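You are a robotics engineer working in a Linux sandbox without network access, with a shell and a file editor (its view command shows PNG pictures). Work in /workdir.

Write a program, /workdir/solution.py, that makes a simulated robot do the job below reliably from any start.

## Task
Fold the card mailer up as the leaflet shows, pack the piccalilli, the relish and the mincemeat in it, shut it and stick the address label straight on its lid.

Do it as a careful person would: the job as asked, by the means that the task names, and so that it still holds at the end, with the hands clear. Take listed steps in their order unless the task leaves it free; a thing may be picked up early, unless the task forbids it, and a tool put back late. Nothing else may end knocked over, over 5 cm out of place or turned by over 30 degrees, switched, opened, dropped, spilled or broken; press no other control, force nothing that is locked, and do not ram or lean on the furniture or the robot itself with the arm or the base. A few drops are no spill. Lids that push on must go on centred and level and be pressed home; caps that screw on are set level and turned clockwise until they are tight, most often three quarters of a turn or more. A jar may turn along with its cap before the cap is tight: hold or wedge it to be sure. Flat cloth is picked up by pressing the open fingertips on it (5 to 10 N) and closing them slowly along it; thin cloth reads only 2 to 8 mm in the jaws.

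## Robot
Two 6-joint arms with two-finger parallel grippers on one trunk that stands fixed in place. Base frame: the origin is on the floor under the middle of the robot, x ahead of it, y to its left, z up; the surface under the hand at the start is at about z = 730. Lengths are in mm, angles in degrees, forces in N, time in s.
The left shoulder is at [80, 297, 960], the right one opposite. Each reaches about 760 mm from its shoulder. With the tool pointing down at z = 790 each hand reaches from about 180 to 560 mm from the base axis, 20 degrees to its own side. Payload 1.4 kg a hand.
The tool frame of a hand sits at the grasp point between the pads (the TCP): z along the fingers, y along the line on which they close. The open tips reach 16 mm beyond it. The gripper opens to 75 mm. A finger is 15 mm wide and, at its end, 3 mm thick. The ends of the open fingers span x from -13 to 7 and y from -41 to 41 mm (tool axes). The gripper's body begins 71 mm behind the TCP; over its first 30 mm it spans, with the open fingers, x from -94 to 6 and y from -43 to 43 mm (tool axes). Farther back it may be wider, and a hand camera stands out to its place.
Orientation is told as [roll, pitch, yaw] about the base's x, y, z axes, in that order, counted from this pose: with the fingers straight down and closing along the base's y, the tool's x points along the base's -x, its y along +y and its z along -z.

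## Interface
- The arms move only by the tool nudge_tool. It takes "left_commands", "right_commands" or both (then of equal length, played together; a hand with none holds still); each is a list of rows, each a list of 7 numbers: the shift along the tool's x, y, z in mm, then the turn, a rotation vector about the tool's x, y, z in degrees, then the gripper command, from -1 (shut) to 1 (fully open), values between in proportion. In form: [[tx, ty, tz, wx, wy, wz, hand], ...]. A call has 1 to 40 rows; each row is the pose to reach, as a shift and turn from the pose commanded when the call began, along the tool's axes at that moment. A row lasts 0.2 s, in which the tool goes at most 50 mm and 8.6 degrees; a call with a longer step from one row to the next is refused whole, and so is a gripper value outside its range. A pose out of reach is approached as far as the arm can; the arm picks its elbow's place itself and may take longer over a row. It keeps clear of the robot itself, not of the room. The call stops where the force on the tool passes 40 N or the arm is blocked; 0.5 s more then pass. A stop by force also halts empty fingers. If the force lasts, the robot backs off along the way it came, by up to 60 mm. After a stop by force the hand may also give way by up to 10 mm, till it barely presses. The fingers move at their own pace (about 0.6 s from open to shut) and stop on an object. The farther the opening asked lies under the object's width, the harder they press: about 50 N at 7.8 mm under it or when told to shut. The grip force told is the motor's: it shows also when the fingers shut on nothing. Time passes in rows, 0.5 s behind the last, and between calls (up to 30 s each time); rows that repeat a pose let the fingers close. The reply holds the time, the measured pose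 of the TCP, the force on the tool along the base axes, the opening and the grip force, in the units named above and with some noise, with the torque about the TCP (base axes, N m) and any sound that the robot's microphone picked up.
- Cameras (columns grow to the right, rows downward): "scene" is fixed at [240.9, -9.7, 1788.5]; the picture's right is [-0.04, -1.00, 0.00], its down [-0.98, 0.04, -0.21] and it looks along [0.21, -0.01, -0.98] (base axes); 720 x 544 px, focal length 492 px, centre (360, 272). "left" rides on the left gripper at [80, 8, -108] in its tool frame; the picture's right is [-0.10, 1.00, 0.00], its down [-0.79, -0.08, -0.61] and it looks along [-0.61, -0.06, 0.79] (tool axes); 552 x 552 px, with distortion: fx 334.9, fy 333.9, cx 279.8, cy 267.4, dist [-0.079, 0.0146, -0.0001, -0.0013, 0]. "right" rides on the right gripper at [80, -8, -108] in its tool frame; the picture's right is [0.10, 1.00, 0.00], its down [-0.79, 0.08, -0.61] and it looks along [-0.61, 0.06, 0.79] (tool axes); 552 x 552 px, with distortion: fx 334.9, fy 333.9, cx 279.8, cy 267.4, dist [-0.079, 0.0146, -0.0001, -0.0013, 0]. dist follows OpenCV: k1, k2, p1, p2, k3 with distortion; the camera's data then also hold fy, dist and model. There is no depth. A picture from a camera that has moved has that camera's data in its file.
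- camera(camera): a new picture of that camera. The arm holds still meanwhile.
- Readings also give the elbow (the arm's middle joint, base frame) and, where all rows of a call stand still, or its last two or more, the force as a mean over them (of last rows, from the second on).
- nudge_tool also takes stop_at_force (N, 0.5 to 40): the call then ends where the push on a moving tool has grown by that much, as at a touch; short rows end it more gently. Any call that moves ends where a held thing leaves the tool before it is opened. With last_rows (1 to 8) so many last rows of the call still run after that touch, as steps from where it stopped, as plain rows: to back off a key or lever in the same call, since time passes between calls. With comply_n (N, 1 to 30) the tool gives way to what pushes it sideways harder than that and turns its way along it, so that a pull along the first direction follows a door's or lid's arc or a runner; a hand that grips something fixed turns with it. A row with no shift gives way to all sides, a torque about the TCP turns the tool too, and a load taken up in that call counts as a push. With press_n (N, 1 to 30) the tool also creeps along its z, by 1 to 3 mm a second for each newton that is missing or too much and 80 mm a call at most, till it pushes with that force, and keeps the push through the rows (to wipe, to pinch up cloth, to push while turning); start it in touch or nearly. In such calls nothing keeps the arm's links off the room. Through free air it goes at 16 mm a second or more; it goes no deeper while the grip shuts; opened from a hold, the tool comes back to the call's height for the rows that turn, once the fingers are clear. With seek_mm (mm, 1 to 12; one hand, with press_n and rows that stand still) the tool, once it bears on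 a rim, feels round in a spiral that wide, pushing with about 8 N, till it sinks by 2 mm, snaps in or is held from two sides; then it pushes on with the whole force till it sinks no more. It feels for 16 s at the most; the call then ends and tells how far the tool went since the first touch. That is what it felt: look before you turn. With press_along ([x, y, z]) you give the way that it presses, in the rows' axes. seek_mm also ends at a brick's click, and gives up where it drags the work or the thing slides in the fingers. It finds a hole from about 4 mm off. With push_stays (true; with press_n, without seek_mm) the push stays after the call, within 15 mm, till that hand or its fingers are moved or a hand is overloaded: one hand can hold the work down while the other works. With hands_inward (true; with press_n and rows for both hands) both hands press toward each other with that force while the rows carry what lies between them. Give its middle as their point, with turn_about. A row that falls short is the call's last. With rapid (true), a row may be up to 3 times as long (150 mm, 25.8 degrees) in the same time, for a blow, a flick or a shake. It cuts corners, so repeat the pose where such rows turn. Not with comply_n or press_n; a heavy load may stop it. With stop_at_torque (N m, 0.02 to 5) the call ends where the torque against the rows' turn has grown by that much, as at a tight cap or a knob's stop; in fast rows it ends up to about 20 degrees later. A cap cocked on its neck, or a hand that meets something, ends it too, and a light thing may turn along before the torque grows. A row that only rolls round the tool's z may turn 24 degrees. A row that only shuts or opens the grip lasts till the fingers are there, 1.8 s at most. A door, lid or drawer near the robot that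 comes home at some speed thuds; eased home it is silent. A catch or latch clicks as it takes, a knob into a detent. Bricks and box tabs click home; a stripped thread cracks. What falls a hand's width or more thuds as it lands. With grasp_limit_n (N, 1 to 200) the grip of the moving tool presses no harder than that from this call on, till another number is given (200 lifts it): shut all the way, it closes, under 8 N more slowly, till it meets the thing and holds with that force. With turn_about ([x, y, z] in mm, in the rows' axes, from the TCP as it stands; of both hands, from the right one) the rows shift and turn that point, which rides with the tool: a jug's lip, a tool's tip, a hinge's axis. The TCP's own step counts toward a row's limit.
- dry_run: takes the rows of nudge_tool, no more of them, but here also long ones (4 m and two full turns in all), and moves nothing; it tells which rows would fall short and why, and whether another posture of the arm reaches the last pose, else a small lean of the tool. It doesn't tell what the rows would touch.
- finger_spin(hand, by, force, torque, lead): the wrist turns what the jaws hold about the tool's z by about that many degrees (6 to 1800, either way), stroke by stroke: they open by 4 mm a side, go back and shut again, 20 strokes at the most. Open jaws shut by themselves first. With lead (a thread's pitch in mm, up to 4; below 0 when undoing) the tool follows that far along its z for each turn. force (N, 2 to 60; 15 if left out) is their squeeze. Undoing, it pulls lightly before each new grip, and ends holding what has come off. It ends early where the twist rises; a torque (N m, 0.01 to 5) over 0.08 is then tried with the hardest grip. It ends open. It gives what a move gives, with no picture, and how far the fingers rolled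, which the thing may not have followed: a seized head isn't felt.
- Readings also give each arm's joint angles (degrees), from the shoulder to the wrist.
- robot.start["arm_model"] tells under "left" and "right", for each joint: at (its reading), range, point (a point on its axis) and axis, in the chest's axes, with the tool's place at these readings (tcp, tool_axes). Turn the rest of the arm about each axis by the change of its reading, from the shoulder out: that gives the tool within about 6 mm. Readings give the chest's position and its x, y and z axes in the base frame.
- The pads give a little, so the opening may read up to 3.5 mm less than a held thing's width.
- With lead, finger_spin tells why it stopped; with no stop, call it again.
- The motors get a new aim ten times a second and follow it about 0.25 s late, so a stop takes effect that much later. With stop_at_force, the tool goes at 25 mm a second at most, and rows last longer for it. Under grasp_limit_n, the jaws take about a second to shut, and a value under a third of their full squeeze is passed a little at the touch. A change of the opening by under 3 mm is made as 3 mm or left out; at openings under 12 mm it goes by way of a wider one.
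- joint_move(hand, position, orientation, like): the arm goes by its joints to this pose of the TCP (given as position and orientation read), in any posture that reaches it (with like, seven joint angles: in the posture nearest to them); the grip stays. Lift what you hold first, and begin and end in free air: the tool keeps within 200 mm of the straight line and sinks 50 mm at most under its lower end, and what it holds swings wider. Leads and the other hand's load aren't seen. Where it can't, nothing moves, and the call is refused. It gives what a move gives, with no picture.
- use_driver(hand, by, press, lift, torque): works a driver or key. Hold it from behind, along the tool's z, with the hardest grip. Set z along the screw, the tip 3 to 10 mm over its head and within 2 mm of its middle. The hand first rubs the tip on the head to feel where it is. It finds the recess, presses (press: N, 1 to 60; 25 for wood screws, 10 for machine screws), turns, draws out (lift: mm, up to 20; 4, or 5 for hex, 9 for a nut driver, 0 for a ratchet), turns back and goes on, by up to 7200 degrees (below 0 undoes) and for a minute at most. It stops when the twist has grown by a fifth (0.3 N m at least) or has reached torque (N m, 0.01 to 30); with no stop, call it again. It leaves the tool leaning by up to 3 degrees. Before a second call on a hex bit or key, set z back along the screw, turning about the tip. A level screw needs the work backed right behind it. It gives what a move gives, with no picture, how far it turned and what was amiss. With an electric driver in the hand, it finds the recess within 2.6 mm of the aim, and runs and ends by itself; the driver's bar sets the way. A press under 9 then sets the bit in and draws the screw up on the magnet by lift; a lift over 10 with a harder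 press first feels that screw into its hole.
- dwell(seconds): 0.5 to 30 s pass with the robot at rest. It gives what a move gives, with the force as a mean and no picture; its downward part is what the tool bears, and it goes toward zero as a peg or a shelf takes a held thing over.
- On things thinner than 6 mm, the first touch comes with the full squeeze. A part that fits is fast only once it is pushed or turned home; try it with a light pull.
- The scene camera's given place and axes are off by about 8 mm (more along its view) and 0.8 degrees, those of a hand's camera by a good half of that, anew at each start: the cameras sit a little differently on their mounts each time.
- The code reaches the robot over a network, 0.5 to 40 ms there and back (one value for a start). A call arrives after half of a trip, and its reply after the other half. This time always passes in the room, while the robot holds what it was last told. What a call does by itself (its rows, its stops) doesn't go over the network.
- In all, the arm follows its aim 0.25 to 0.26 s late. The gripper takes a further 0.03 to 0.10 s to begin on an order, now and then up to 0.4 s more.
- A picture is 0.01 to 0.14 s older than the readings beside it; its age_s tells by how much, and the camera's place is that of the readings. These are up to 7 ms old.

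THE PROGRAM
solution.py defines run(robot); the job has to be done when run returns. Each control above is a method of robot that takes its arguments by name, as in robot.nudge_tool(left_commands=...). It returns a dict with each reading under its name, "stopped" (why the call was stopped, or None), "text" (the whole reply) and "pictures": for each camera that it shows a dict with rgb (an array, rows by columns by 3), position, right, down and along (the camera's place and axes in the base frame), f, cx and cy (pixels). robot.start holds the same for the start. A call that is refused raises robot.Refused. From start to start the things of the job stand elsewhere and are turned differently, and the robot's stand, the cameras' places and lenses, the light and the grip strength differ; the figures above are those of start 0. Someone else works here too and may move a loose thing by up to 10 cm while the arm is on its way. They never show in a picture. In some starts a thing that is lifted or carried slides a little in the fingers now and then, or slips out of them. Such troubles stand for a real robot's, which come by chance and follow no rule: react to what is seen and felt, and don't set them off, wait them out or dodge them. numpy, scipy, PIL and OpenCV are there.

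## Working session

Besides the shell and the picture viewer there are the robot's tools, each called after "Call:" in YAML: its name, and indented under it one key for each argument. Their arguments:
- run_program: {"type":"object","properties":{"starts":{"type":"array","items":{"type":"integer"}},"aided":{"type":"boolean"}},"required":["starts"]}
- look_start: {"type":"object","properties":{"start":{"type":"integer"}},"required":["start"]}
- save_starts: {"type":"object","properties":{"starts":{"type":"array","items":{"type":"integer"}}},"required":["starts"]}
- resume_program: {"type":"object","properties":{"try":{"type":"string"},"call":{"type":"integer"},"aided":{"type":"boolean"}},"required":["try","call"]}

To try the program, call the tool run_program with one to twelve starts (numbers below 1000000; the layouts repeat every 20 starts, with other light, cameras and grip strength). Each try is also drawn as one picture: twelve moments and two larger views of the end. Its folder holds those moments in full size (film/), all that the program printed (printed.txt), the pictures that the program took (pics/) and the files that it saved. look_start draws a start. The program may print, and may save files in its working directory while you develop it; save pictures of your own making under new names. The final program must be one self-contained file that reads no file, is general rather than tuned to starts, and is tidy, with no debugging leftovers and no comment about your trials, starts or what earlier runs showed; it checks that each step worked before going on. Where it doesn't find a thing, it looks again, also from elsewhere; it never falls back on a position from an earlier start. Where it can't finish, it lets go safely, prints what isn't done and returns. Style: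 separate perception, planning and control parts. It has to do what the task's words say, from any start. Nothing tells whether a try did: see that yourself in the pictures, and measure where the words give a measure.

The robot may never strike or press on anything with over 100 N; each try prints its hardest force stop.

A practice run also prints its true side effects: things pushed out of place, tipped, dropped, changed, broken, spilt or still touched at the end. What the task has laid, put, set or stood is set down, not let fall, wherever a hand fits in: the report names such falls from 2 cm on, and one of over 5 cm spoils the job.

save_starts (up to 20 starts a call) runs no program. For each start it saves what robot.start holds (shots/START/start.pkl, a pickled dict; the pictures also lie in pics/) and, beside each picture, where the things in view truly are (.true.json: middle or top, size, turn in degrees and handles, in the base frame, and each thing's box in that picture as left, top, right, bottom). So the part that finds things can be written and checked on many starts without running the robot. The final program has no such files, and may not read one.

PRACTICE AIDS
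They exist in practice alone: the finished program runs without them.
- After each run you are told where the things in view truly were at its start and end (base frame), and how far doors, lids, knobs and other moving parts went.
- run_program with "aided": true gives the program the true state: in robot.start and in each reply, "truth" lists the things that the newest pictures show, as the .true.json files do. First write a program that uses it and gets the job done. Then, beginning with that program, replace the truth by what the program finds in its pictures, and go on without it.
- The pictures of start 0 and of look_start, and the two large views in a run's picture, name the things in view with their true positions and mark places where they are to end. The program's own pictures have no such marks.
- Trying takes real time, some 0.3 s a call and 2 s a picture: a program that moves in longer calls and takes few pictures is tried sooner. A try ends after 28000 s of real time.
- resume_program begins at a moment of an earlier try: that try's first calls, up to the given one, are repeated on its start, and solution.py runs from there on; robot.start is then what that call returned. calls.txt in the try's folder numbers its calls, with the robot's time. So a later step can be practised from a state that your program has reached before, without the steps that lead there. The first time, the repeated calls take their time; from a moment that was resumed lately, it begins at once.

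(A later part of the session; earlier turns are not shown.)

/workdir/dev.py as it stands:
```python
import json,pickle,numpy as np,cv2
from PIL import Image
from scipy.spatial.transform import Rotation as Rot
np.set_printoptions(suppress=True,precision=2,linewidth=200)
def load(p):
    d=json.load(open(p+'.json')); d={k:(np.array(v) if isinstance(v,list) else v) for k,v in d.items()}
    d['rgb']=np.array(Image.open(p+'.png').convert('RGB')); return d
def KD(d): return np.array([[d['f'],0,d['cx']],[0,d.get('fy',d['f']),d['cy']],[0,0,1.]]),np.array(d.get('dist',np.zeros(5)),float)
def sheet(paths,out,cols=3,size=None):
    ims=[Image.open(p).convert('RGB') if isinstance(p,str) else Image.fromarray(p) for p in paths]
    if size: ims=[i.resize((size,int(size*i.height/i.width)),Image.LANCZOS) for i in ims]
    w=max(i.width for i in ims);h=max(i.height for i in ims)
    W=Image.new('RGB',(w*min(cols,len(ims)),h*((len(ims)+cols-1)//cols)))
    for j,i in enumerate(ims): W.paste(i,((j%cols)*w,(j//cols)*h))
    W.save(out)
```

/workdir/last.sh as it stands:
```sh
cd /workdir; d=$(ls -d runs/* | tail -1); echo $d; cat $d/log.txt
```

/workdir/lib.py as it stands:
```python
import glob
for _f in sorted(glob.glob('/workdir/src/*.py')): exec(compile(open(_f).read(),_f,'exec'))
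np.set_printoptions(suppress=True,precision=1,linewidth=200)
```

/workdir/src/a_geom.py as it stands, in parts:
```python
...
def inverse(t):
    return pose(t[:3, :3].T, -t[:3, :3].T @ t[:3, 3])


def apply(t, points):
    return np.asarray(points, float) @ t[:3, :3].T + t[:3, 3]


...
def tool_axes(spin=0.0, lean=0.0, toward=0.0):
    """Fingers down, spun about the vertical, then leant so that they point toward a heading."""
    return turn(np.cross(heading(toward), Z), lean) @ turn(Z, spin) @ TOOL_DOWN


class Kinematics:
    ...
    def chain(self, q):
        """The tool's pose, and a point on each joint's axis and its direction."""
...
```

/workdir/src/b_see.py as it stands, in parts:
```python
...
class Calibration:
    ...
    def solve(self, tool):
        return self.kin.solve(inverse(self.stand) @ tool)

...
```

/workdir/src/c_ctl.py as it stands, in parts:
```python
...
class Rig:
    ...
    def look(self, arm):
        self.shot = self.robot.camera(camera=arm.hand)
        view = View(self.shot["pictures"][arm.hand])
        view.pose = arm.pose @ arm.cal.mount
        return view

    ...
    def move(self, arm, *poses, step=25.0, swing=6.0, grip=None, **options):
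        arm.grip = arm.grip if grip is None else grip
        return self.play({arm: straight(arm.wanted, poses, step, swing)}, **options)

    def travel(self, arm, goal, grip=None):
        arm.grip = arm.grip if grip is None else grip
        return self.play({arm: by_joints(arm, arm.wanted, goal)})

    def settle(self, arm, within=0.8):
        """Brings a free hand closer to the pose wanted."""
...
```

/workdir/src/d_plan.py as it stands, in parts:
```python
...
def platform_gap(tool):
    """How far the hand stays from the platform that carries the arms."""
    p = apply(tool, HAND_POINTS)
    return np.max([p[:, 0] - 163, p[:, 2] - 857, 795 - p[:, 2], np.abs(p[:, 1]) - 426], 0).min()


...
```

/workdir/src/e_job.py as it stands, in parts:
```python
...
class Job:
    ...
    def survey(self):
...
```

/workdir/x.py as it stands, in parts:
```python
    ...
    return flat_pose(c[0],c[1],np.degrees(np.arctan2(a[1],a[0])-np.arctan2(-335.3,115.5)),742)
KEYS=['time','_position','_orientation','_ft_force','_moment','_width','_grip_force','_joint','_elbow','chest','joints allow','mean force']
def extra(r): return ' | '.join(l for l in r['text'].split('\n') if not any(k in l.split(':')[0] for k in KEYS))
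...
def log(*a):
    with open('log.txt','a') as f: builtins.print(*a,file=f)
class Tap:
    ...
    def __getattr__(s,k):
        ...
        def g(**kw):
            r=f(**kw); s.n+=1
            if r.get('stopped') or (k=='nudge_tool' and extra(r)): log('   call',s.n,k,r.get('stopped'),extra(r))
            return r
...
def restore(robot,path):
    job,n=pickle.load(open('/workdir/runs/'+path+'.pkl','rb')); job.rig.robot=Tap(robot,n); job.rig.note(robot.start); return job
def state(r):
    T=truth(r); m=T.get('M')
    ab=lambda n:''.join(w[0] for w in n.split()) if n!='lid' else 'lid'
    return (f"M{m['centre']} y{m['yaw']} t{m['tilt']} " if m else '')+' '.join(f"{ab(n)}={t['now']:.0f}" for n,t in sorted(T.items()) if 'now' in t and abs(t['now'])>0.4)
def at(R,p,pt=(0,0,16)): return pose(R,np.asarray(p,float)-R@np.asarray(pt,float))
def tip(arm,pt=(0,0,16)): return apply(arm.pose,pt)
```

Call:
resume_program:
  try: "006_start2"
  call: 62
  aided: true

```text
start 2: the program crashed; ended at 242 s after 55 calls; force stops 6, the hardest at 59 N; side effects: parcel project is still touched; picture: runs/007_start2/film.png
truly, at the start (base frame, mm): card mailer middle [347.0, -30.0, 740.0], turned -90.0 degrees; piccalilli middle [340.0, 287.0, 758.0], turned 177.0 degrees; card mailer inside top [351.0, -30.0, 742.0], turned -90.0 degrees; relish middle [282.0, 208.0, 758.0], turned -91.0 degrees; mincemeat middle [600.0, 274.0, 758.0], turned -96.0 degrees; address label middle [461.0, -365.0, 814.0], turned -90.0 degrees; card mailer left inner wall middle [348.0, 147.0, 740.0], turned to -0.0 degrees (shut 90.0, open 0.0); card mailer right outer wall middle [346.0, -147.0, 740.0], turned to 0.0 degrees (shut 90.0, open 0.0); card mailer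 right front ear middle [270.0, -139.0, 740.0], turned to -0.0 degrees (shut 90.0, open 0.0); card mailer front wall middle [269.0, -29.0, 740.0], turned to 0.0 degrees (shut 90.0, open 0.0); card mailer right wall top middle [346.0, -177.0, 740.0], turned to -0.0 degrees (shut 90.0, open 0.0); card mailer left wall top middle [348.0, 118.0, 740.0], turned to -0.0 degrees (shut 90.0, open 0.0); card mailer right inner wall middle [346.0, -206.0, 740.0], turned to -0.0 degrees (shut 90.0, open 0.0); card mailer right back ear middle [423.0, -140.0, 740.0], turned to 0.0 degrees (shut 90.0, open 0.0); card mailer left outer wall middle [347.0, 88.0, 740.0], turned to 0.0 degrees (shut 90.0, open 0.0); card mailer back wall middle [425.0, -30.0, 740.0], turned to -0.0 degrees (shut 90.0, open 0.0)
truly, at the end (base frame, mm): card mailer middle [347.0, -30.0, 740.0], turned -90.0 degrees; piccalilli middle [341.0, 287.0, 758.0], turned 177.0 degrees; card mailer inside top [351.0, -30.0, 742.0], turned -90.0 degrees; relish middle [282.0, 208.0, 758.0], turned -91.0 degrees; mincemeat middle [601.0, 274.0, 758.0], turned -96.0 degrees; address label middle [461.0, -365.0, 814.0], turned -90.0 degrees; card mailer right inner wall middle [346.0, -206.0, 740.0], turned to -0.0 degrees (shut 90.0, open 0.0); card mailer right wall top middle [346.0, -177.0, 740.0], turned to -0.0 degrees (shut 90.0, open 0.0); card mailer right outer wall middle [346.0, -147.0, 740.0], turned to 0.0 degrees (shut 90.0, open 0.0); label feeder middle [513.0, -365.0, 776.0], turned -90.0 degrees; card mailer right front ear middle [270.0, -139.0, 740.0], turned to 0.0 degrees (shut 90.0, open 0.0); card mailer right back ear middle [423.0, -140.0, 740.0], turned to 0.0 degrees (shut 90.0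, open 0.0); card mailer right lid wing middle [502.0, -129.0, 740.0], turned to 0.0 degrees (shut 90.0, open 0.0); parcel project board middle [414.0, -30.0, 734.0], turned -90.0 degrees; card mailer front wall middle [269.0, -29.0, 740.0], turned to 0.0 degrees (shut 90.0, open 0.0); card mailer back wall middle [425.0, -30.0, 740.0], turned to -0.0 degrees (shut 90.0, open 0.0)
truly, parts that move: card mailer left inner wall turns from 90 (shut) to 0 (open) degrees: -0 at the start, -0 to -0 on the way, -0 at the end; card mailer right outer wall turns from 90 (shut) to 0 (open) degrees: 0 at the start, 0 to 0 on the way, 0 at the end; card mailer right front ear turns from 90 (shut) to 0 (open) degrees: -0 at the start, -0 to -0 on the way, 0 at the end; card mailer front wall turns from 90 (shut) to 0 (open) degrees: 0 at the start, 0 to 0 on the way, 0 at the end; card mailer right wall top turns from 90 (shut) to 0 (open) degrees: -0 at the start, -0 to -0 on the way, -0 at the end; card mailer left wall top turns from 90 (shut) to 0 (open) degrees: -0 at the start, -0 to -0 on the way, -0 at the end; card mailer right inner wall turns from 90 (shut) to 0 (open) degrees: -0 at the start, -0 to -0 on the way, -0 at the end; card mailer right back ear turns from 90 (shut) to 0 (open) degrees: 0 at the start, 0 to 0 on the way, 0 at the end
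Traceback (most recent call last):
  File "solution.py", line 12, in run
    rig.move(R_,at(R,P+z*Z),step=2); out.append(f'{z}:{(tip(R_)-P)[2]:.1f}/{R_.force[2]:.1f}')
    ~~~~~~~~^^^^^^^^^^^^^^^^^^^^^^^
  File "/workdir/src/c_ctl.py", line 152, in move
    return self.play({arm: straight(arm.wanted, poses, step, swing)}, **options)
           ~~~~~~~~~^^^^^^^^^^^^^^^^^^^^^^^^^^^^^^^^^^^^^^^^^^^^^^^^^^^^^^^^^^^^
  File "/workdir/src/c_ctl.py", line 134, in play
    commands = {arm: [arm.command(t) for t in path] for arm, path in paths.items()}
                      ~~~~~~~~~~~^^^
  File "/workdir/src/c_ctl.py", line 59, in command
    raise Trouble(f"the {self.hand} hand cannot reach {np.round(tool[:3, 3])}")
lib.Trouble: the right hand cannot reach [ 333. -310.  747.]
```

```bash
bash /workdir/last.sh
```

```text
runs/007_start2
(0, 0, 0) up in tool [0.0, 0.0, -1.0] [-4.8 -1.3 -1.1] 9:8.3/3.2 6:6.1/2.8 3:3.1/2.7 0:0.4/3.4 -3:0.3/5.7 -7:0.1/8.6 [0.1 0.8] 0.0
(0, 30, 0) up in tool [-0.5, 0.0, -0.87] [-4.8 -0.2 -2.3] 9:7.5/3.8 6:4.6/4.3 3:3.5/8.9 0:3.3/13.0 -3:3.0/20.0 -7:2.2/32.7 [-2.8 -1.1] 0.0
   call 90 nudge_tool stopped in row 3 (right hand): the force on the tool passed its limit at 59 N (the readings are from after the stop); the commanded pose is now the measured one stops so far: 1, the hardest at 59 N | stopped in row 3 (right hand): the force on the tool passed its limit at 59 N (the readings are from after the stop); the commanded pose is now the measured one
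   call 91 nudge_tool stopped in row 10 (right hand): the force on the tool passed its limit at 46 N (the readings are from after the stop); the commanded pose is now the measured one stops so far: 2, the hardest at 59 N | stopped in row 10 (right hand): the force on the tool passed its limit at 46 N (the readings are from after the stop); the commanded pose is now the measured one
   call 92 nudge_tool stopped in row 8 (right hand): the force on the tool passed its limit at 47 N (the readings are from after the stop); the commanded pose is now the measured one stops so far: 3, the hardest at 59 N | stopped in row 8 (right hand): the force on the tool passed its limit at 47 N (the readings are from after the stop); the commanded pose is now the measured one
   call 93 nudge_tool stopped in row 7 (right hand): the force on the tool passed its limit at 49 N (the readings are from after the stop); the commanded pose is now the measured one stops so far: 4, the hardest at 59 N | stopped in row 7 (right hand): the force on the tool passed its limit at 49 N (the readings are from after the stop); the commanded pose is now the measured one
   call 94 nudge_tool stopped in row 7 (right hand): the force on the tool passed its limit at 48 N (the readings are from after the stop); the commanded pose is now the measured one stops so far: 5, the hardest at 59 N | stopped in row 7 (right hand): the force on the tool passed its limit at 48 N (the readings are from after the stop); the commanded pose is now the measured one
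   call 95 nudge_tool stopped in row 6 (right hand): the force on the tool passed its limit at 48 N (the readings are from after the stop); the commanded pose is now the measured one stops so far: 6, the hardest at 59 N | stopped in row 6 (right hand): the force on the tool passed its limit at 48 N (the readings are from after the stop); the commanded pose is now the measured one
(0, 45, 0) up in tool [-0.71, 0.0, -0.71] [-22.9  -1.1  -9.9] 9:4.6/3.5 6:4.6/7.0 3:4.4/4.9 0:4.7/6.4 -3:4.8/4.8 -7:4.8/5.9 [-21.3   0.9] 0.0
   call 96 nudge_tool None stops so far: 6, the hardest at 59 N
   call 97 nudge_tool None stops so far: 6, the hardest at 59 N
   call 98 nudge_tool None stops so far: 6, the hardest at 59 N
   call 99 nudge_tool None stops so far: 6, the hardest at 59 N
   call 100 nudge_tool None stops so far: 6, the hardest at 59 N
   call 101 nudge_tool None stops so far: 6, the hardest at 59 N
   call 102 nudge_tool None stops so far: 6, the hardest at 59 N
   call 103 nudge_tool None stops so far: 6, the hardest at 59 N
   call 104 nudge_tool None stops so far: 6, the hardest at 59 N
   call 105 nudge_tool None stops so far: 6, the hardest at 59 N
   call 106 nudge_tool None stops so far: 6, the hardest at 59 N
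   call 107 nudge_tool None stops so far: 6, the hardest at 59 N
(90, 30, 0) up in tool [-0.0, -0.5, -0.87] [-4.   1.4 -2.1] 9:6.5/3.2 6:3.6/3.7 3:1.8/8.8 0:1.5/17.0 -3:0.9/22.1 -7:0.6/29.4 [-4.9  1. ] 0.0
   call 108 nudge_tool None stops so far: 6, the hardest at 59 N
   call 109 nudge_tool None stops so far: 6, the hardest at 59 N
   call 110 nudge_tool None stops so far: 6, the hardest at 59 N
   call 111 nudge_tool None stops so far: 6, the hardest at 59 N
   call 112 nudge_tool None stops so far: 6, the hardest at 59 N
   call 113 nudge_tool None stops so far: 6, the hardest at 59 N
   call 114 nudge_tool None stops so far: 6, the hardest at 59 N
   call 115 nudge_tool None stops so far: 6, the hardest at 59 N
   call 116 nudge_tool None stops so far: 6, the hardest at 59 N
   call 117 nudge_tool None stops so far: 6, the hardest at 59 N
```

```bash
cd /workdir; ls runs/007_start2/film; sed -n '88,92p;115,118p' runs/007_start2/calls.txt; cat > t.py <<'E'
from dev import *
from x import *
import glob
f=sorted(glob.glob('runs/007_start2/film/*'))
sheet([f[7],f[8],f[9],f[11]],'v/a.png',2,640)
job,n=pickle.load(open('runs/006_start2/survey.pkl','rb')); a=job.right
for spin,lean,tow in [(0,30,0),(0,45,0),(90,30,0),(90,48,0)]:
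    T=at(tool_axes(spin,lean,tow),(345,-310,745)); q=a.cal.solve(T); print(q,a.kin.chain(q)[1][2:5].ravel(),platform_gap(T))
E
python3 t.py
```

```text
00_0s.png
01_17s.png
02_33s.png
03_58s.png
04_79s.png
05_90s.png
06_117s.png
07_132s.png
08_160s.png
09_190s.png
10_214s.png
11_242s.png
88 195.5 s nudge_tool
89 196.6 s nudge_tool
90 197.7 s nudge_tool
91 200.2 s nudge_tool
92 202.2 s nudge_tool
115 239.3 s nudge_tool
116 240.6 s nudge_tool
117 241.9 s nudge_tool
[ -2.   16.1 152.9 -17.5  89.   -1.6] [ 153.2 -302.9 1213.6  258.8 -306.7  984.6  328.8 -309.1  938.5] 37.8878406783227
[ -2.4  21.4 167.4 -52.2  88.3  -1.6] [ 176.  -304.6 1205.8  198.  -305.6  954.5  277.5 -309.   928.1] 22.193867451840276
[ 10.4  19.1 161.4 -28.6  94.9 -80.7] [ 164.4 -280.5 1209.5  221.3 -270.1  964.   289.9 -257.5  917.4] 57.56148721743875
[ 13.5  45.9 173.2 -84.7  99.7 -80.4] [ 263.6 -250.8 1143.8  158.9 -275.9  915.7  237.2 -257.2  892.4] 6.522142081804532
```

View /workdir/v/a.png

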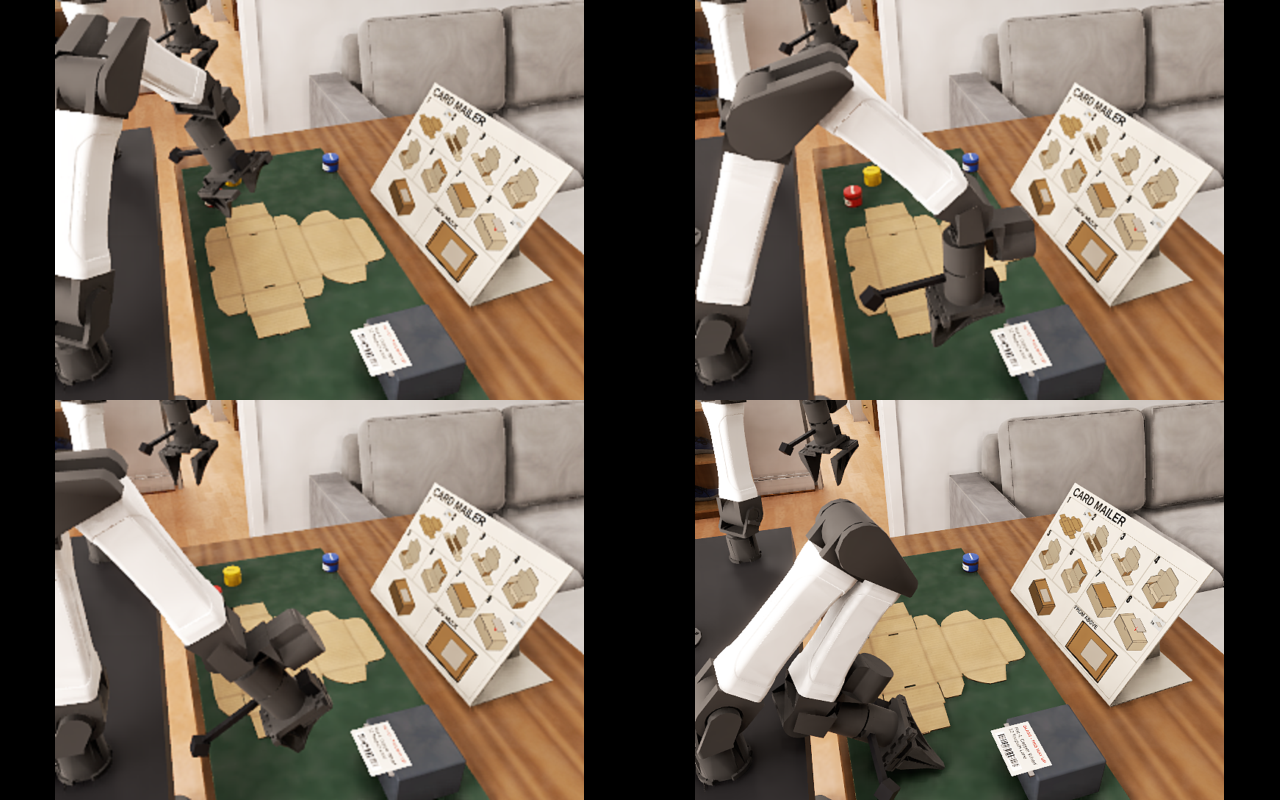

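```bash
cd /workdir; sed -i "s/'mean force'\]/'mean force','stops so far']/" x.py; sed -i "s/log('   call',s.n,k,r.get('stopped'),extra(r))/log('   call',s.n,k,extra(r)[:230])/" x.py; cat > solution.py <<'E'
import sys; sys.path.insert(0,'/workdir')
from x import *
def run(robot):
    job=restore(robot,'006_start2/survey'); rig=job.rig; R_=job.right; L_=job.left
    B=job.box; Bi=inverse(B)
    def rep(a,s=''): log(s,a.hand[0],'tip',apply(Bi,tip(a)),'want',apply(Bi@a.wanted,(0,0,16)),'lag',a.lag,'way',a.way,'F',a.force,state(rig.reply))
    def go(a,R,p,**k): rig.move(a,at(R,apply(B,p)),**k); rep(a)
    R=tool_axes(0,5,0)
    rig.travel(R_,at(R,apply(B,(0,-40,80))),grip=-1); rep(R_); rig.look(R_)
    go(R_,R,(0,-40,8)); rig.settle(R_); rep(R_,'settled')
    go(R_,R,(0,-40,-6),step=2)
    go(R_,R,(15,-40,-6),step=3)
    go(R_,R,(15,-40,60)); rig.look(R_); log(state(rig.shot))
    # push the blank's edge
    R=tool_axes(0,10,90)
    go(R_,R,(0,-225,60)); go(R_,R,(0,-225,5)); rig.settle(R_); go(R_,R,(0,-225,-4),step=2); rig.look(R_)
    go(R_,R,(0,-205,-4),step=3);go(R_,R,(0,-195,-4),step=3); rig.look(R_); log(state(rig.shot))
    go(R_,R,(0,-193,20),step=3); rig.look(R_); log(state(rig.shot))
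E
```

```text
(no output)
```

Call:
resume_program:
  try: "006_start2"
  call: 62
  aided: true

```text
start 2: the program ran to its end; ended at 187 s after 20 calls; force stops 0; side effects: none; picture: runs/008_start2/film.png
truly, at the start (base frame, mm): card mailer middle [347.0, -30.0, 740.0], turned -90.0 degrees; piccalilli middle [340.0, 287.0, 758.0], turned 177.0 degrees; card mailer inside top [351.0, -30.0, 742.0], turned -90.0 degrees; relish middle [282.0, 208.0, 758.0], turned -91.0 degrees; mincemeat middle [600.0, 274.0, 758.0], turned -96.0 degrees; address label middle [461.0, -365.0, 814.0], turned -90.0 degrees; card mailer left inner wall middle [348.0, 147.0, 740.0], turned to -0.0 degrees (shut 90.0, open 0.0); card mailer right outer wall middle [346.0, -147.0, 740.0], turned to 0.0 degrees (shut 90.0, open 0.0); card mailer right front ear middle [270.0, -139.0, 740.0], turned to -0.0 degrees (shut 90.0, open 0.0); card mailer front wall middle [269.0, -29.0, 740.0], turned to 0.0 degrees (shut 90.0, open 0.0); card mailer right wall top middle [346.0, -177.0, 740.0], turned to -0.0 degrees (shut 90.0, open 0.0); card mailer left wall top middle [348.0, 118.0, 740.0], turned to -0.0 degrees (shut 90.0, open 0.0); card mailer right inner wall middle [346.0, -206.0, 740.0], turned to -0.0 degrees (shut 90.0, open 0.0); card mailer right back ear middle [423.0, -140.0, 740.0], turned to 0.0 degrees (shut 90.0, open 0.0); card mailer left outer wall middle [347.0, 88.0, 740.0], turned to 0.0 degrees (shut 90.0, open 0.0); card mailer back wall middle [425.0, -30.0, 740.0], turned to -0.0 degrees (shut 90.0, open 0.0)
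truly, at the end (base frame, mm): card mailer middle [348.0, -24.0, 740.0], turned -91.0 degrees; piccalilli middle [340.0, 287.0, 758.0], turned 177.0 degrees; card mailer inside top [352.0, -24.0, 742.0], turned -91.0 degrees; relish middle [282.0, 208.0, 758.0], turned -91.0 degrees; mincemeat middle [600.0, 274.0, 758.0], turned -96.0 degrees; address label middle [461.0, -365.0, 814.0], turned -90.0 degrees; card mailer right inner wall middle [346.0, -200.0, 741.0], turned to -0.0 degrees (shut 90.0, open 0.0); card mailer right wall top middle [346.0, -171.0, 741.0], turned to -0.0 degrees (shut 90.0, open 0.0); card mailer right outer wall middle [346.0, -141.0, 741.0], turned to 0.0 degrees (shut 90.0, open 0.0); card mailer right back ear middle [423.0, -134.0, 740.0], turned to 0.0 degrees (shut 90.0, open 0.0); card mailer right front ear middle [270.0, -132.0, 740.0], turned to 0.0 degrees (shut 90.0, open 0.0); card mailer right lid wing middle [502.0, -124.0, 740.0], turned to 0.0 degrees (shut 90.0, open 0.0); parcel project board middle [414.0, -30.0, 734.0], turned -90.0 degrees; label feeder middle [513.0, -365.0, 776.0], turned -90.0 degrees; card mailer back wall middle [426.0, -25.0, 740.0], turned to -0.0 degrees (shut 90.0, open 0.0); card mailer front wall middle [270.0, -22.0, 740.0], turned to 0.0 degrees (shut 90.0, open 0.0)
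truly, parts that move: card mailer left inner wall turns from 90 (shut) to 0 (open) degrees: -0 at the start, -0 to -0 on the way, -0 at the end; card mailer right outer wall turns from 90 (shut) to 0 (open) degrees: 0 at the start, 0 to 0 on the way, 0 at the end; card mailer right front ear turns from 90 (shut) to 0 (open) degrees: -0 at the start, -0 to -0 on the way, 0 at the end; card mailer front wall turns from 90 (shut) to 0 (open) degrees: 0 at the start, 0 to 0 on the way, 0 at the end; card mailer right wall top turns from 90 (shut) to 0 (open) degrees: -0 at the start, -0 to -0 on the way, -0 at the end; card mailer left wall top turns from 90 (shut) to 0 (open) degrees: -0 at the start, -0 to -0 on the way, -0 at the end; card mailer right inner wall turns from 90 (shut) to 0 (open) degrees: -0 at the start, -0 to -0 on the way, -0 at the end; card mailer right back ear turns from 90 (shut) to 0 (open) degrees: 0 at the start, 0 to 0 on the way, 0 at the end
```

```bash
bash /workdir/last.sh
```

```text
runs/008_start2
 r tip [  0.4 -36.7  81.6] want [  0. -40.  80.] lag [ 0.2  0.9 -0.5 -0.8  0.7  0.5] way [ 1.  1. -1. -1.  1.  1.] F [-5.3 -4.8  0.4] M[347.0, -30.0, 740.0] y-90.0 t0 
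 r tip [ -1.8 -37.7   7.6] want [ -0. -40.   8.] lag [ 0.1  1.   0.7 -0.5  0.5  0.1] way [ 1.  1.  1. -1.  1.  1.] F [ 1.1 -1.2  2.9] M[347.0, -30.0, 740.0] y-90.0 t0 
settled r tip [ -0.2 -40.3   7.3] want [ -0. -40.   8.] lag [-0.4  1.1 -1.4  1.3 -0.8 -0.5] way [-1.  1. -1.  1. -1. -1.] F [-5.7 -2.9  1.3] M[347.0, -30.0, 740.0] y-90.0 t0 
 r tip [  0.3 -39.6   0.4] want [ -0. -40.  -6.] lag [-0.1  1.9  1.  -1.6 -0.4 -0.3] way [-0.6  1.   1.  -1.  -1.  -0.6] F [-0.9  0.4  5.7] M[347.0, -30.0, 740.0] y-90.0 t0 
 r tip [  3.7 -39.5  -0. ] want [ 15. -40.  -6.] lag [-0.6  1.6 -0.8 -1.8  0.8 -0.5] way [-1.  1. -1.  1. -1. -1.] F [-6.5 -3.8  2.9] M[347.0, -30.0, 740.0] y-90.0 t0 
 r tip [ 13.3 -36.7  60.7] want [ 15. -40.  60.] lag [-0.3 -1.  -0.6  0.6  0.7 -0.2] way [-1. -1. -1.  1. -1. -1.] F [-1.1  0.3 -3. ] M[347.0, -30.0, 740.0] y-90.0 t0 
M[347.0, -30.0, 740.0] y-90.0 t0 
 r tip [  -2.  -226.5   56.8] want [   0. -225.   60.] lag [-0.2 -1.2  0.7  0.9 -0.7 -0.5] way [-1.  -0.8  1.   1.  -1.  -1. ] F [ 6.1  1.5 -1.6] M[347.0, -30.0, 740.0] y-90.0 t0 
 r tip [   0.6 -226.4    5.2] want [   0. -225.    5.] lag [-0.   1.   0.8 -0.6 -0.7 -0.2] way [-0.6  1.   1.  -1.  -1.  -0.6] F [-0.3  0.8  2.5] M[347.0, -30.0, 740.0] y-90.0 t0 
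 r tip [  -3.9 -225.3   -2.3] want [   0. -225.   -4.] lag [ 0.3  1.3  0.6 -1.3  0.5 -0.2] way [ 1.   1.   1.  -1.   1.  -0.6] F [ 1.4 -1.5  5.8] M[347.0, -30.0, 740.0] y-90.0 t0 
 r tip [  -1.3 -215.    -2.5] want [   0. -205.   -4.] lag [ 0.6  1.2 -0.5 -2.1 -2.3  0.7] way [ 1.   1.  -1.  -1.   0.6  1. ] F [-6.1 -3.1  4.3] M[347.0, -30.0, 740.0] y-90.0 t0 
 r tip [   1.4 -204.7   -2.6] want [   0. -195.   -4.] lag [ 1.   1.2 -0.5 -1.5 -1.5  1.2] way [ 1.   1.  -1.  -1.   0.5  1. ] F [-3.4 -2.9  4.4] M[347.0, -29.0, 740.0] y-90.0 t0 
M[347.0, -29.0, 740.0] y-90.0 t0 
 r tip [  -0.8 -196.9   16.7] want [   0. -193.   20.] lag [ 0.4 -1.6 -0.5  0.5 -0.7  0.7] way [ 1.  -1.  -1.   1.   0.5  1. ] F [ 0.  -2.3 -3.7] M[348.0, -24.0, 740.0] y-91.0 t0 
M[348.0, -24.0, 740.0] y-91.0 t0 
```

```bash
cd /workdir; cat > t.py <<'E'
from dev import *
from lib import *
np.set_printoptions(precision=2)
for run,i in (('005_start2',2),('005_start18',18)):
  D=pickle.load(open(f'runs/{run}/fr.pkl','rb')); s=pickle.load(open(f'shots/{i}/start.pkl','rb'))
  for h in HANDS:
    k=Arm(h,s).kin; T=[];Lg=[]
    for d in D:
        if d[0]!=h: continue
        t,P,A=k.chain(d[6]); J=np.vstack([np.cross(A,t[:3,3]-P).T/1000,A.T])
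        T.append(-J.T@np.r_[d[7],d[8]]); Lg.append(np.radians(d[3]-d[6]))
    T=np.array(T);Lg=np.array(Lg)
    F=[np.polyfit(Lg[:,j],T[:,j],1) for j in range(6)]
    print(run,h,'K',np.array(F)[:,0],'t0',np.array(F)[:,1],'res',np.array([np.std(T[:,j]-np.polyval(F[j],Lg[:,j])) for j in range(6)]))
E
python3 t.py
```

```text
005_start2 left K [34.07 -4.71 95.58  3.59  5.27  6.57] t0 [-0.04 -0.12  0.29 -0.11  0.01 -0.02] res [0.18 0.6  0.72 0.97 0.16 0.06]
005_start2 right K [48.4  -2.64 93.6  -8.83  6.45  7.83] t0 [ 0.01 -0.22  0.19 -0.13 -0.    0.  ] res [0.16 0.61 0.69 0.93 0.24 0.07]
005_start18 left K [ 39.92  -4.39 102.08  11.69   0.29   7.26] t0 [ 0.01 -0.22  0.29 -0.18  0.01 -0.01] res [0.19 0.66 0.69 1.08 0.2  0.07]
005_start18 right K [43.52  4.15 95.48 -1.71  4.96  7.13] t0 [-0.02 -0.19 -0.06 -0.1   0.02 -0.01] res [0.17 0.66 0.5  0.87 0.2  0.06]
```

```bash
cd /workdir; cat > t.py <<'E'
from dev import *
from lib import *
np.set_printoptions(precision=2)
for run,i in (('005_start2',2),):
  D=pickle.load(open(f'runs/{run}/fr.pkl','rb')); s=pickle.load(open(f'shots/{i}/start.pkl','rb'))
  for h in HANDS:
    k=Arm(h,s).kin
    for name in ['inv','pos','w.1','w.3','d.05','d.02']:
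      M=[];W=[]
      for d in D:
        if d[0]!=h: continue
        t,P,A=k.chain(d[6]); J=np.vstack([np.cross(A,t[:3,3]-P).T/1000,A.T]); lag=np.radians(d[3]-d[6])
        if name=='inv': G=np.linalg.inv(J.T)[:3]
        elif name=='pos': G=np.linalg.pinv(J[:3].T)
        elif name[0]=='w': G=np.linalg.solve(J@J.T+np.diag([0,0,0,1,1,1])*float(name[1:])*10,J)[:3]
        else: G=np.linalg.solve(J@J.T+np.eye(6)*float(name[1:])**2,J)[:3]
        M.append(np.c_[-G*lag,G]); W.append(d[7])
      M=np.vstack(M);W=np.concatenate(W); x=np.linalg.lstsq(M,W,rcond=None)[0]
      print(h,name,x,np.std(M@x-W))
print(np.array([np.r_[d[7],d[8],d[3]-d[6]] for d in D[:12:2]]))
E
python3 t.py
```

```text
left inv [ 36.68  48.09  40.81   5.39 -10.84   5.38   1.42   0.08  -0.02   0.08  -0.56  -1.26] 0.7538738729122904
left pos [ 47.65  34.92 140.25   5.38   6.64  59.     0.07  -0.2   -0.19  -0.35   0.45   1.78] 1.363269090937693
left w.1 [45.33 44.94 94.37  5.27 10.07 11.94  0.84  0.15 -0.32  0.21 -0.83 -1.74] 1.1429739725466068
left w.3 [ 47.    39.88 118.     5.12   8.65  20.38   0.53  -0.09  -0.34  -0.08  -0.45  -1.76] 1.2753748102104185
left d.05 [ 38.77  51.08  44.81   5.63 -11.67   5.81   2.09   0.05  -0.06   0.05  -0.74  -1.91] 0.754700423490744
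left d.02 [ 37.01  48.57  41.45   5.42 -10.97   5.45   1.53   0.07  -0.03   0.08  -0.59  -1.37] 0.7539286921860616
right inv [44.78 47.6  42.91  6.07 -9.21  5.84  1.71  0.11  0.01  0.05 -0.55 -1.66] 0.7588940568295938
right pos [ 65.31  35.41 141.22  10.55   7.58  33.43  -0.88   0.48  -0.7    0.45  -1.32   0.29] 1.3249171005231415
right w.1 [61.92 46.45 93.26  8.81 14.74  9.36  1.44 -0.27 -0.17 -0.33 -1.78 -3.44] 1.0805463019883463
right w.3 [ 64.8   41.15 117.93   9.26   8.86  13.93   0.63   0.26  -0.31   0.28  -2.2   -4.56] 1.2184620546038325
right d.05 [47.87 50.62 46.89  6.64 -9.57  6.23  1.9   0.12  0.    0.04 -0.63 -1.86] 0.7587589795827234
right d.02 [45.28 48.09 43.54  6.16 -9.27  5.91  1.73  0.12  0.01  0.05 -0.57 -1.69] 0.7588104161641247
[[-4.3   0.1  -0.9   0.06 -0.08  0.06 -0.14  0.75 -0.95  0.74 -0.73 -0.59]
 [ 5.2  -1.6  -0.2   0.08  0.1   0.07 -0.32 -1.    0.36 -0.55 -0.7  -0.38]
 [ 4.8   0.7  -0.7   0.07  0.07 -0.06  0.46 -1.16  0.51 -0.88  0.14  0.83]
 [ 2.   -1.1  -0.8  -0.06  0.05  0.05 -0.04 -1.08 -0.22 -0.68  0.98 -0.32]
 [-1.1  -0.3   3.2   0.07 -0.07 -0.07 -0.11  0.78  0.72  0.66 -0.82  0.71]
 [ 4.1  -0.2  -1.   -0.07  0.06  0.04  0.51 -0.97  0.27 -0.75  0.94 -0.59]]
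```

```bash
cd /workdir && ls && wc -l src/*.py && cat src/a_geom.py src/c_ctl.py
```

```text
__pycache__
cal_all.pkl
dev.py
last.sh
lib.py
pics
runs
shots
solution.py
src
start0
t.py
tab.py
tab2.py
v
x.py
  150 src/a_geom.py
  271 src/b_see.py
  169 src/c_ctl.py
   49 src/d_plan.py
   33 src/e_job.py
  672 total
import math

import numpy as np
import cv2
from scipy.optimize import least_squares
from scipy.spatial.transform import Rotation

# ======================================================================
# Geometry
# ======================================================================

X, Y, Z = np.eye(3)
HANDS = ("left", "right")
TOOL_DOWN = np.diag([-1.0, 1.0, -1.0])


def vec(*values):
    return np.array(values, float)


def unit(v):
    v = np.asarray(v, float)
    return v / np.linalg.norm(v)


def turn(axis, degrees):
    return cv2.Rodrigues(unit(axis) * np.radians(degrees))[0]


def rotvec(matrix):
    return Rotation.from_matrix(matrix).as_rotvec(degrees=True)


def from_rotvec(degrees):
    return cv2.Rodrigues(np.radians(np.asarray(degrees, float)))[0]


def pose(rotation=None, position=(0, 0, 0)):
    out = np.eye(4)
    if rotation is not None:
        out[:3, :3] = rotation
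    out[:3, 3] = position
    return out


def inverse(t):
    return pose(t[:3, :3].T, -t[:3, :3].T @ t[:3, 3])


def apply(t, points):
    return np.asarray(points, float) @ t[:3, :3].T + t[:3, 3]


def twist(values):
    """The pose with this shift (mm) and rotation vector (degrees)."""
    return pose(from_rotvec(values[3:6]), values[:3])


def untwist(t):
    return np.r_[t[:3, 3], rotvec(t[:3, :3])]


def about(point, axis, degrees):
    r = turn(axis, degrees)
    return pose(r, point - r @ point)


def blend(a, b, share):
    step = rotvec(a[:3, :3].T @ b[:3, :3])
    return pose(a[:3, :3] @ from_rotvec(step * share), a[:3, 3] + (b[:3, 3] - a[:3, 3]) * share)


def flat_pose(x, y, yaw, z=0.0):
    return pose(turn(Z, yaw), (x, y, z))


def heading(degrees):
    return vec(np.cos(np.radians(degrees)), np.sin(np.radians(degrees)), 0)


def tool_axes(spin=0.0, lean=0.0, toward=0.0):
    """Fingers down, spun about the vertical, then leant so that they point toward a heading."""
    return turn(np.cross(heading(toward), Z), lean) @ turn(Z, spin) @ TOOL_DOWN


class Kinematics:
    """Forward and inverse kinematics of one arm, from the robot's arm model."""

    JOINTS = [0, 1, 3, 4, 5, 6]

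    def __init__(self, model, chest):
        self.at = np.array(model["at"])[self.JOINTS]
        self.range = np.array(model["range"])[self.JOINTS]
        self.points = apply(chest, np.array(model["point"])[self.JOINTS])
        self.axes = np.array([unit(a) for a in np.array(model["axis"])[self.JOINTS] @ chest[:3, :3].T])
        axes = Rotation.from_matrix(np.array(model["tool_axes"]).T).as_matrix()
        self.tool = chest @ pose(axes, model["tcp"])
        self.base, shoulder, elbow, wrist = self.points[:4]
        centre = self.points[5] + self.axes[5] * ((self.points[4] - self.points[5]) @ self.axes[5])
        self.centre = apply(inverse(self.tool), centre)
        self.shoulder = vec(np.linalg.norm((shoulder - self.base)[:2]), shoulder[2])
        self.links = [np.linalg.norm(b - a) for a, b in ((shoulder, elbow), (elbow, wrist), (wrist, centre))]
        self.zero = self.angles(self.tool)
        self.signs = np.sign([(self.angles(self.forward(self.at + step)) - self.zero) @ step for step in np.eye(6)])

    def chain(self, q):
        """The tool's pose, and a point on each joint's axis and its direction."""
        t, points, axes = np.eye(4), [], []
        for point, axis, angle in zip(self.points, self.axes, q - self.at):
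            points.append(t[:3, :3] @ point + t[:3, 3])
            axes.append(t[:3, :3] @ axis)
            t = t @ about(point, axis, angle)
        return t @ self.tool, np.array(points), np.array(axes)

    def forward(self, q):
        return self.chain(q)[0]

    def angles(self, t):
        """The arm's angles for a tool pose, elbow up; beyond its reach the elbow's comes out below zero."""
        upper, fore, hand = self.links
        dx, dy, dz = t[:3, :3] @ self.centre + t[:3, 3] - (self.base[0], self.base[1], self.shoulder[1])
        swing = math.atan2(dy, dx)
        c, s = math.cos(swing), math.sin(swing)
        out, side, up = np.array([[c, s, 0], [-s, c, 0], [0, 0, 1]]) @ t[:3, :3]
        pitch = math.atan2(out[2], -up[2])
        far = math.hypot(dx, dy) - self.shoulder[0] - hand * math.sin(pitch)
        high = dz + hand * math.cos(pitch)
        bend = (far * far + high * high - upper * upper - fore * fore) / (2 * upper * fore)
        elbow = math.acos(max(bend, -1)) if bend <= 1 else 1 - bend
        raised = math.atan2(high, far) + math.atan2(fore * math.sin(elbow), upper + fore * math.cos(elbow))
        return np.degrees([swing, raised, elbow, pitch - raised + elbow, math.asin(np.clip(side[2], -1, 1)),
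                           math.atan2(side[0], side[1])])

    def solve(self, t):
        return self.at + self.signs * (self.angles(t) - self.zero)

    def slack(self, q):
        """Degrees to the nearest joint limit; a nearly straight elbow counts as one."""
        return min((q - self.range[:, 0]).min(), (self.range[:, 1] - q).min(), q[2] - 22)

    def weight(self, q):
        """The torque of the arm's own weight on each joint (N m), roughly."""
        tool, points, axes = self.chain(q)
        masses = ((0.8, apply(tool, (-44, 0, -90)), 6), (0.4, points[4], 4),
                  (1.0, points[2:4].mean(0), 3), (1.4, points[1:3].mean(0), 2))
        torque = np.zeros(6)
        for mass, place, count in masses:
            arms = place - points[:count]
            torque[:count] += 0.00981 * mass * (axes[:count, 1] * arms[:, 0] - axes[:count, 0] * arms[:, 1])
        return torque


# ======================================================================
# Control
# ======================================================================

class Trouble(Exception):
    """A step that could not be done."""


class Arm:
    """One arm: turns wanted true poses into commands that allow for its errors and its joints' friction."""

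    FRICTION = vec(0.38, 0.87, 0.9, 0.76, 0.7, 0.55)

    def __init__(self, hand, start):
        self.hand = hand
        self.side = 1 if hand == "left" else -1
        chest = pose(np.array(start["chest axes"]).T, start["chest position"])
        self.kin = Kinematics(start["arm_model"][hand], chest)
        self.note(start)
        self.cal = Calibration(self.kin, inverse(self.read) @ View(start["pictures"][hand]).given)
        self.grip = 1.0
        self.bias = vec(0, -0.05, -0.22, -0.05, 0, 0)
        self.restart()

    def note(self, reply):
        h = self.hand
        axes = Rotation.from_euler("xyz", reply[h + "_orientation"], degrees=True).as_matrix() @ TOOL_DOWN
        self.read = pose(axes, reply[h + "_position"])
        self.q = self.kin.solve(self.read)
        self.width = reply[h + "_width"]
        self.force = np.array(reply[h + "_ft_force"])

    def restart(self):
        """Goes on from where the arm stands."""
        self.told, self.way, self.trim = self.read, np.zeros(6), np.zeros(6)
        self.wanted = self.pose

    @property
    def lag(self):
        return self.kin.solve(self.told) - self.q - self.bias

    @property
    def lead(self):
        return np.tanh(self.lag / 0.3)

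    @property
    def links(self):
        return self.cal.link_angles(self.q, self.lead)

    @property
    def pose(self):
        return self.cal.tool(self.links)

    def command(self, tool):
        links = self.cal.solve(tool)
        if self.kin.slack(self.cal.motor_angles(links, 0)) < 0:
            raise Trouble(f"the {self.hand} hand cannot reach {np.round(tool[:3, 3])}")
        self.way = np.clip(self.way + (links - self.cal.solve(self.wanted)) / 0.1, -1, 1)
        self.wanted = tool
        return self.kin.forward(self.cal.motor_angles(links, self.way) + self.FRICTION * self.way + self.bias + self.trim)

    def correct(self):
        """Alters the next command so that each joint makes up what it lacks."""
        lack = self.cal.solve(self.wanted) - self.links
        along = (lack * self.way > 0) & (np.abs(self.way) > 0.9)
        fix = np.abs(lack) > vec(0.06, 0.06, 0.08, 0.12, 0.15, 0.3)
        self.trim = np.clip(np.where(fix, np.where(along, self.trim + lack, 0), self.trim), -0.8, 0.8)
        self.way = np.where(fix, np.sign(lack), self.way)


def straight(start, poses, step=30.0, swing=6.0):
    out = []
    for goal in poses:
        gap = untwist(inverse(start) @ goal)
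        count = int(max(np.linalg.norm(gap[:3]) / step, np.linalg.norm(gap[3:]) / swing)) + 1
        out += [blend(start, goal, (i + 1) / count) for i in range(count)]
        start = goal
    return out


def by_joints(arm, start, goal):
    a, b = arm.cal.solve(start), arm.cal.solve(goal)
    count = int(np.abs(b - a).max() / 4) + 1
    return straight(start, [arm.cal.tool(a + (b - a) * (i + 1) / count) for i in range(count)], 35.0, 7.0)


class Rig:
    """Both arms and the cameras."""

    def __init__(self, robot):
        self.robot = robot
        self.arms = {hand: Arm(hand, robot.start) for hand in HANDS}
        self.left, self.right = self.arms["left"], self.arms["right"]
        self.reply = robot.start

    def other(self, arm):
        return self.right if arm is self.left else self.left

    def note(self, reply):
        self.reply = reply
        for arm in self.arms.values():
            arm.note(reply)
        return reply

    def look(self, arm):
        self.shot = self.robot.camera(camera=arm.hand)
        view = View(self.shot["pictures"][arm.hand])
        view.pose = arm.pose @ arm.cal.mount
        return view

    def send(self, commands, **options):
        """Runs lists of commanded poses, one for each arm, row by row together."""
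        count = max(len(c) for c in commands.values())
        for first in range(0, count, 40):
            rows = {}
            for arm, poses in commands.items():
                part = [poses[min(i, len(poses) - 1)] for i in range(first, min(first + 40, count))]
                rows[arm.hand + "_commands"] = [[*map(float, untwist(inverse(arm.told) @ t)), float(arm.grip)]
                                                for t in part]
                arm.told = part[-1]
            self.note(self.robot.nudge_tool(**rows, **options))
            if self.reply["stopped"]:
                for arm in commands:
                    arm.restart()
                return False
        return True

    def play(self, paths, rest=2, **options):
        """Moves arms along lists of true poses, together."""
        wanted = {arm: (arm.wanted, arm.way) for arm in paths}
        try:
            commands = {arm: [arm.command(t) for t in path] for arm, path in paths.items()}
        except Trouble:
            for arm, (tool, way) in wanted.items():
                arm.wanted, arm.way = tool, way
            raise
        count = max(len(c) for c in commands.values())
        even = {arm: [] for arm in commands}
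        last = {arm: arm.told for arm in commands}
        for i in range(count + rest):
            goals = {arm: c[min(i, len(c) - 1)] for arm, c in commands.items()}
            split = max(len(straight(last[arm], [goals[arm]], 48.0, 8.4)) for arm in goals)
            for arm in goals:
                even[arm] += [blend(last[arm], goals[arm], (k + 1) / split) for k in range(split)]
            last = goals
        return self.send(even, **options)

    def move(self, arm, *poses, step=25.0, swing=6.0, grip=None, **options):
        arm.grip = arm.grip if grip is None else grip
        return self.play({arm: straight(arm.wanted, poses, step, swing)}, **options)

    def travel(self, arm, goal, grip=None):
        arm.grip = arm.grip if grip is None else grip
        return self.play({arm: by_joints(arm, arm.wanted, goal)})

    def settle(self, arm, within=0.8):
        """Brings a free hand closer to the pose wanted."""
        for _ in range(3):
            if np.linalg.norm(arm.pose[:3, 3] - arm.wanted[:3, 3]) < within:
                break
            arm.correct()
            self.play({arm: [arm.wanted]})
        arm.trim = arm.trim * 0.5

    def grip(self, arm, value, rows=3, **options):
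        arm.grip = value
        return self.send({arm: [arm.told] * rows}, **options)
```

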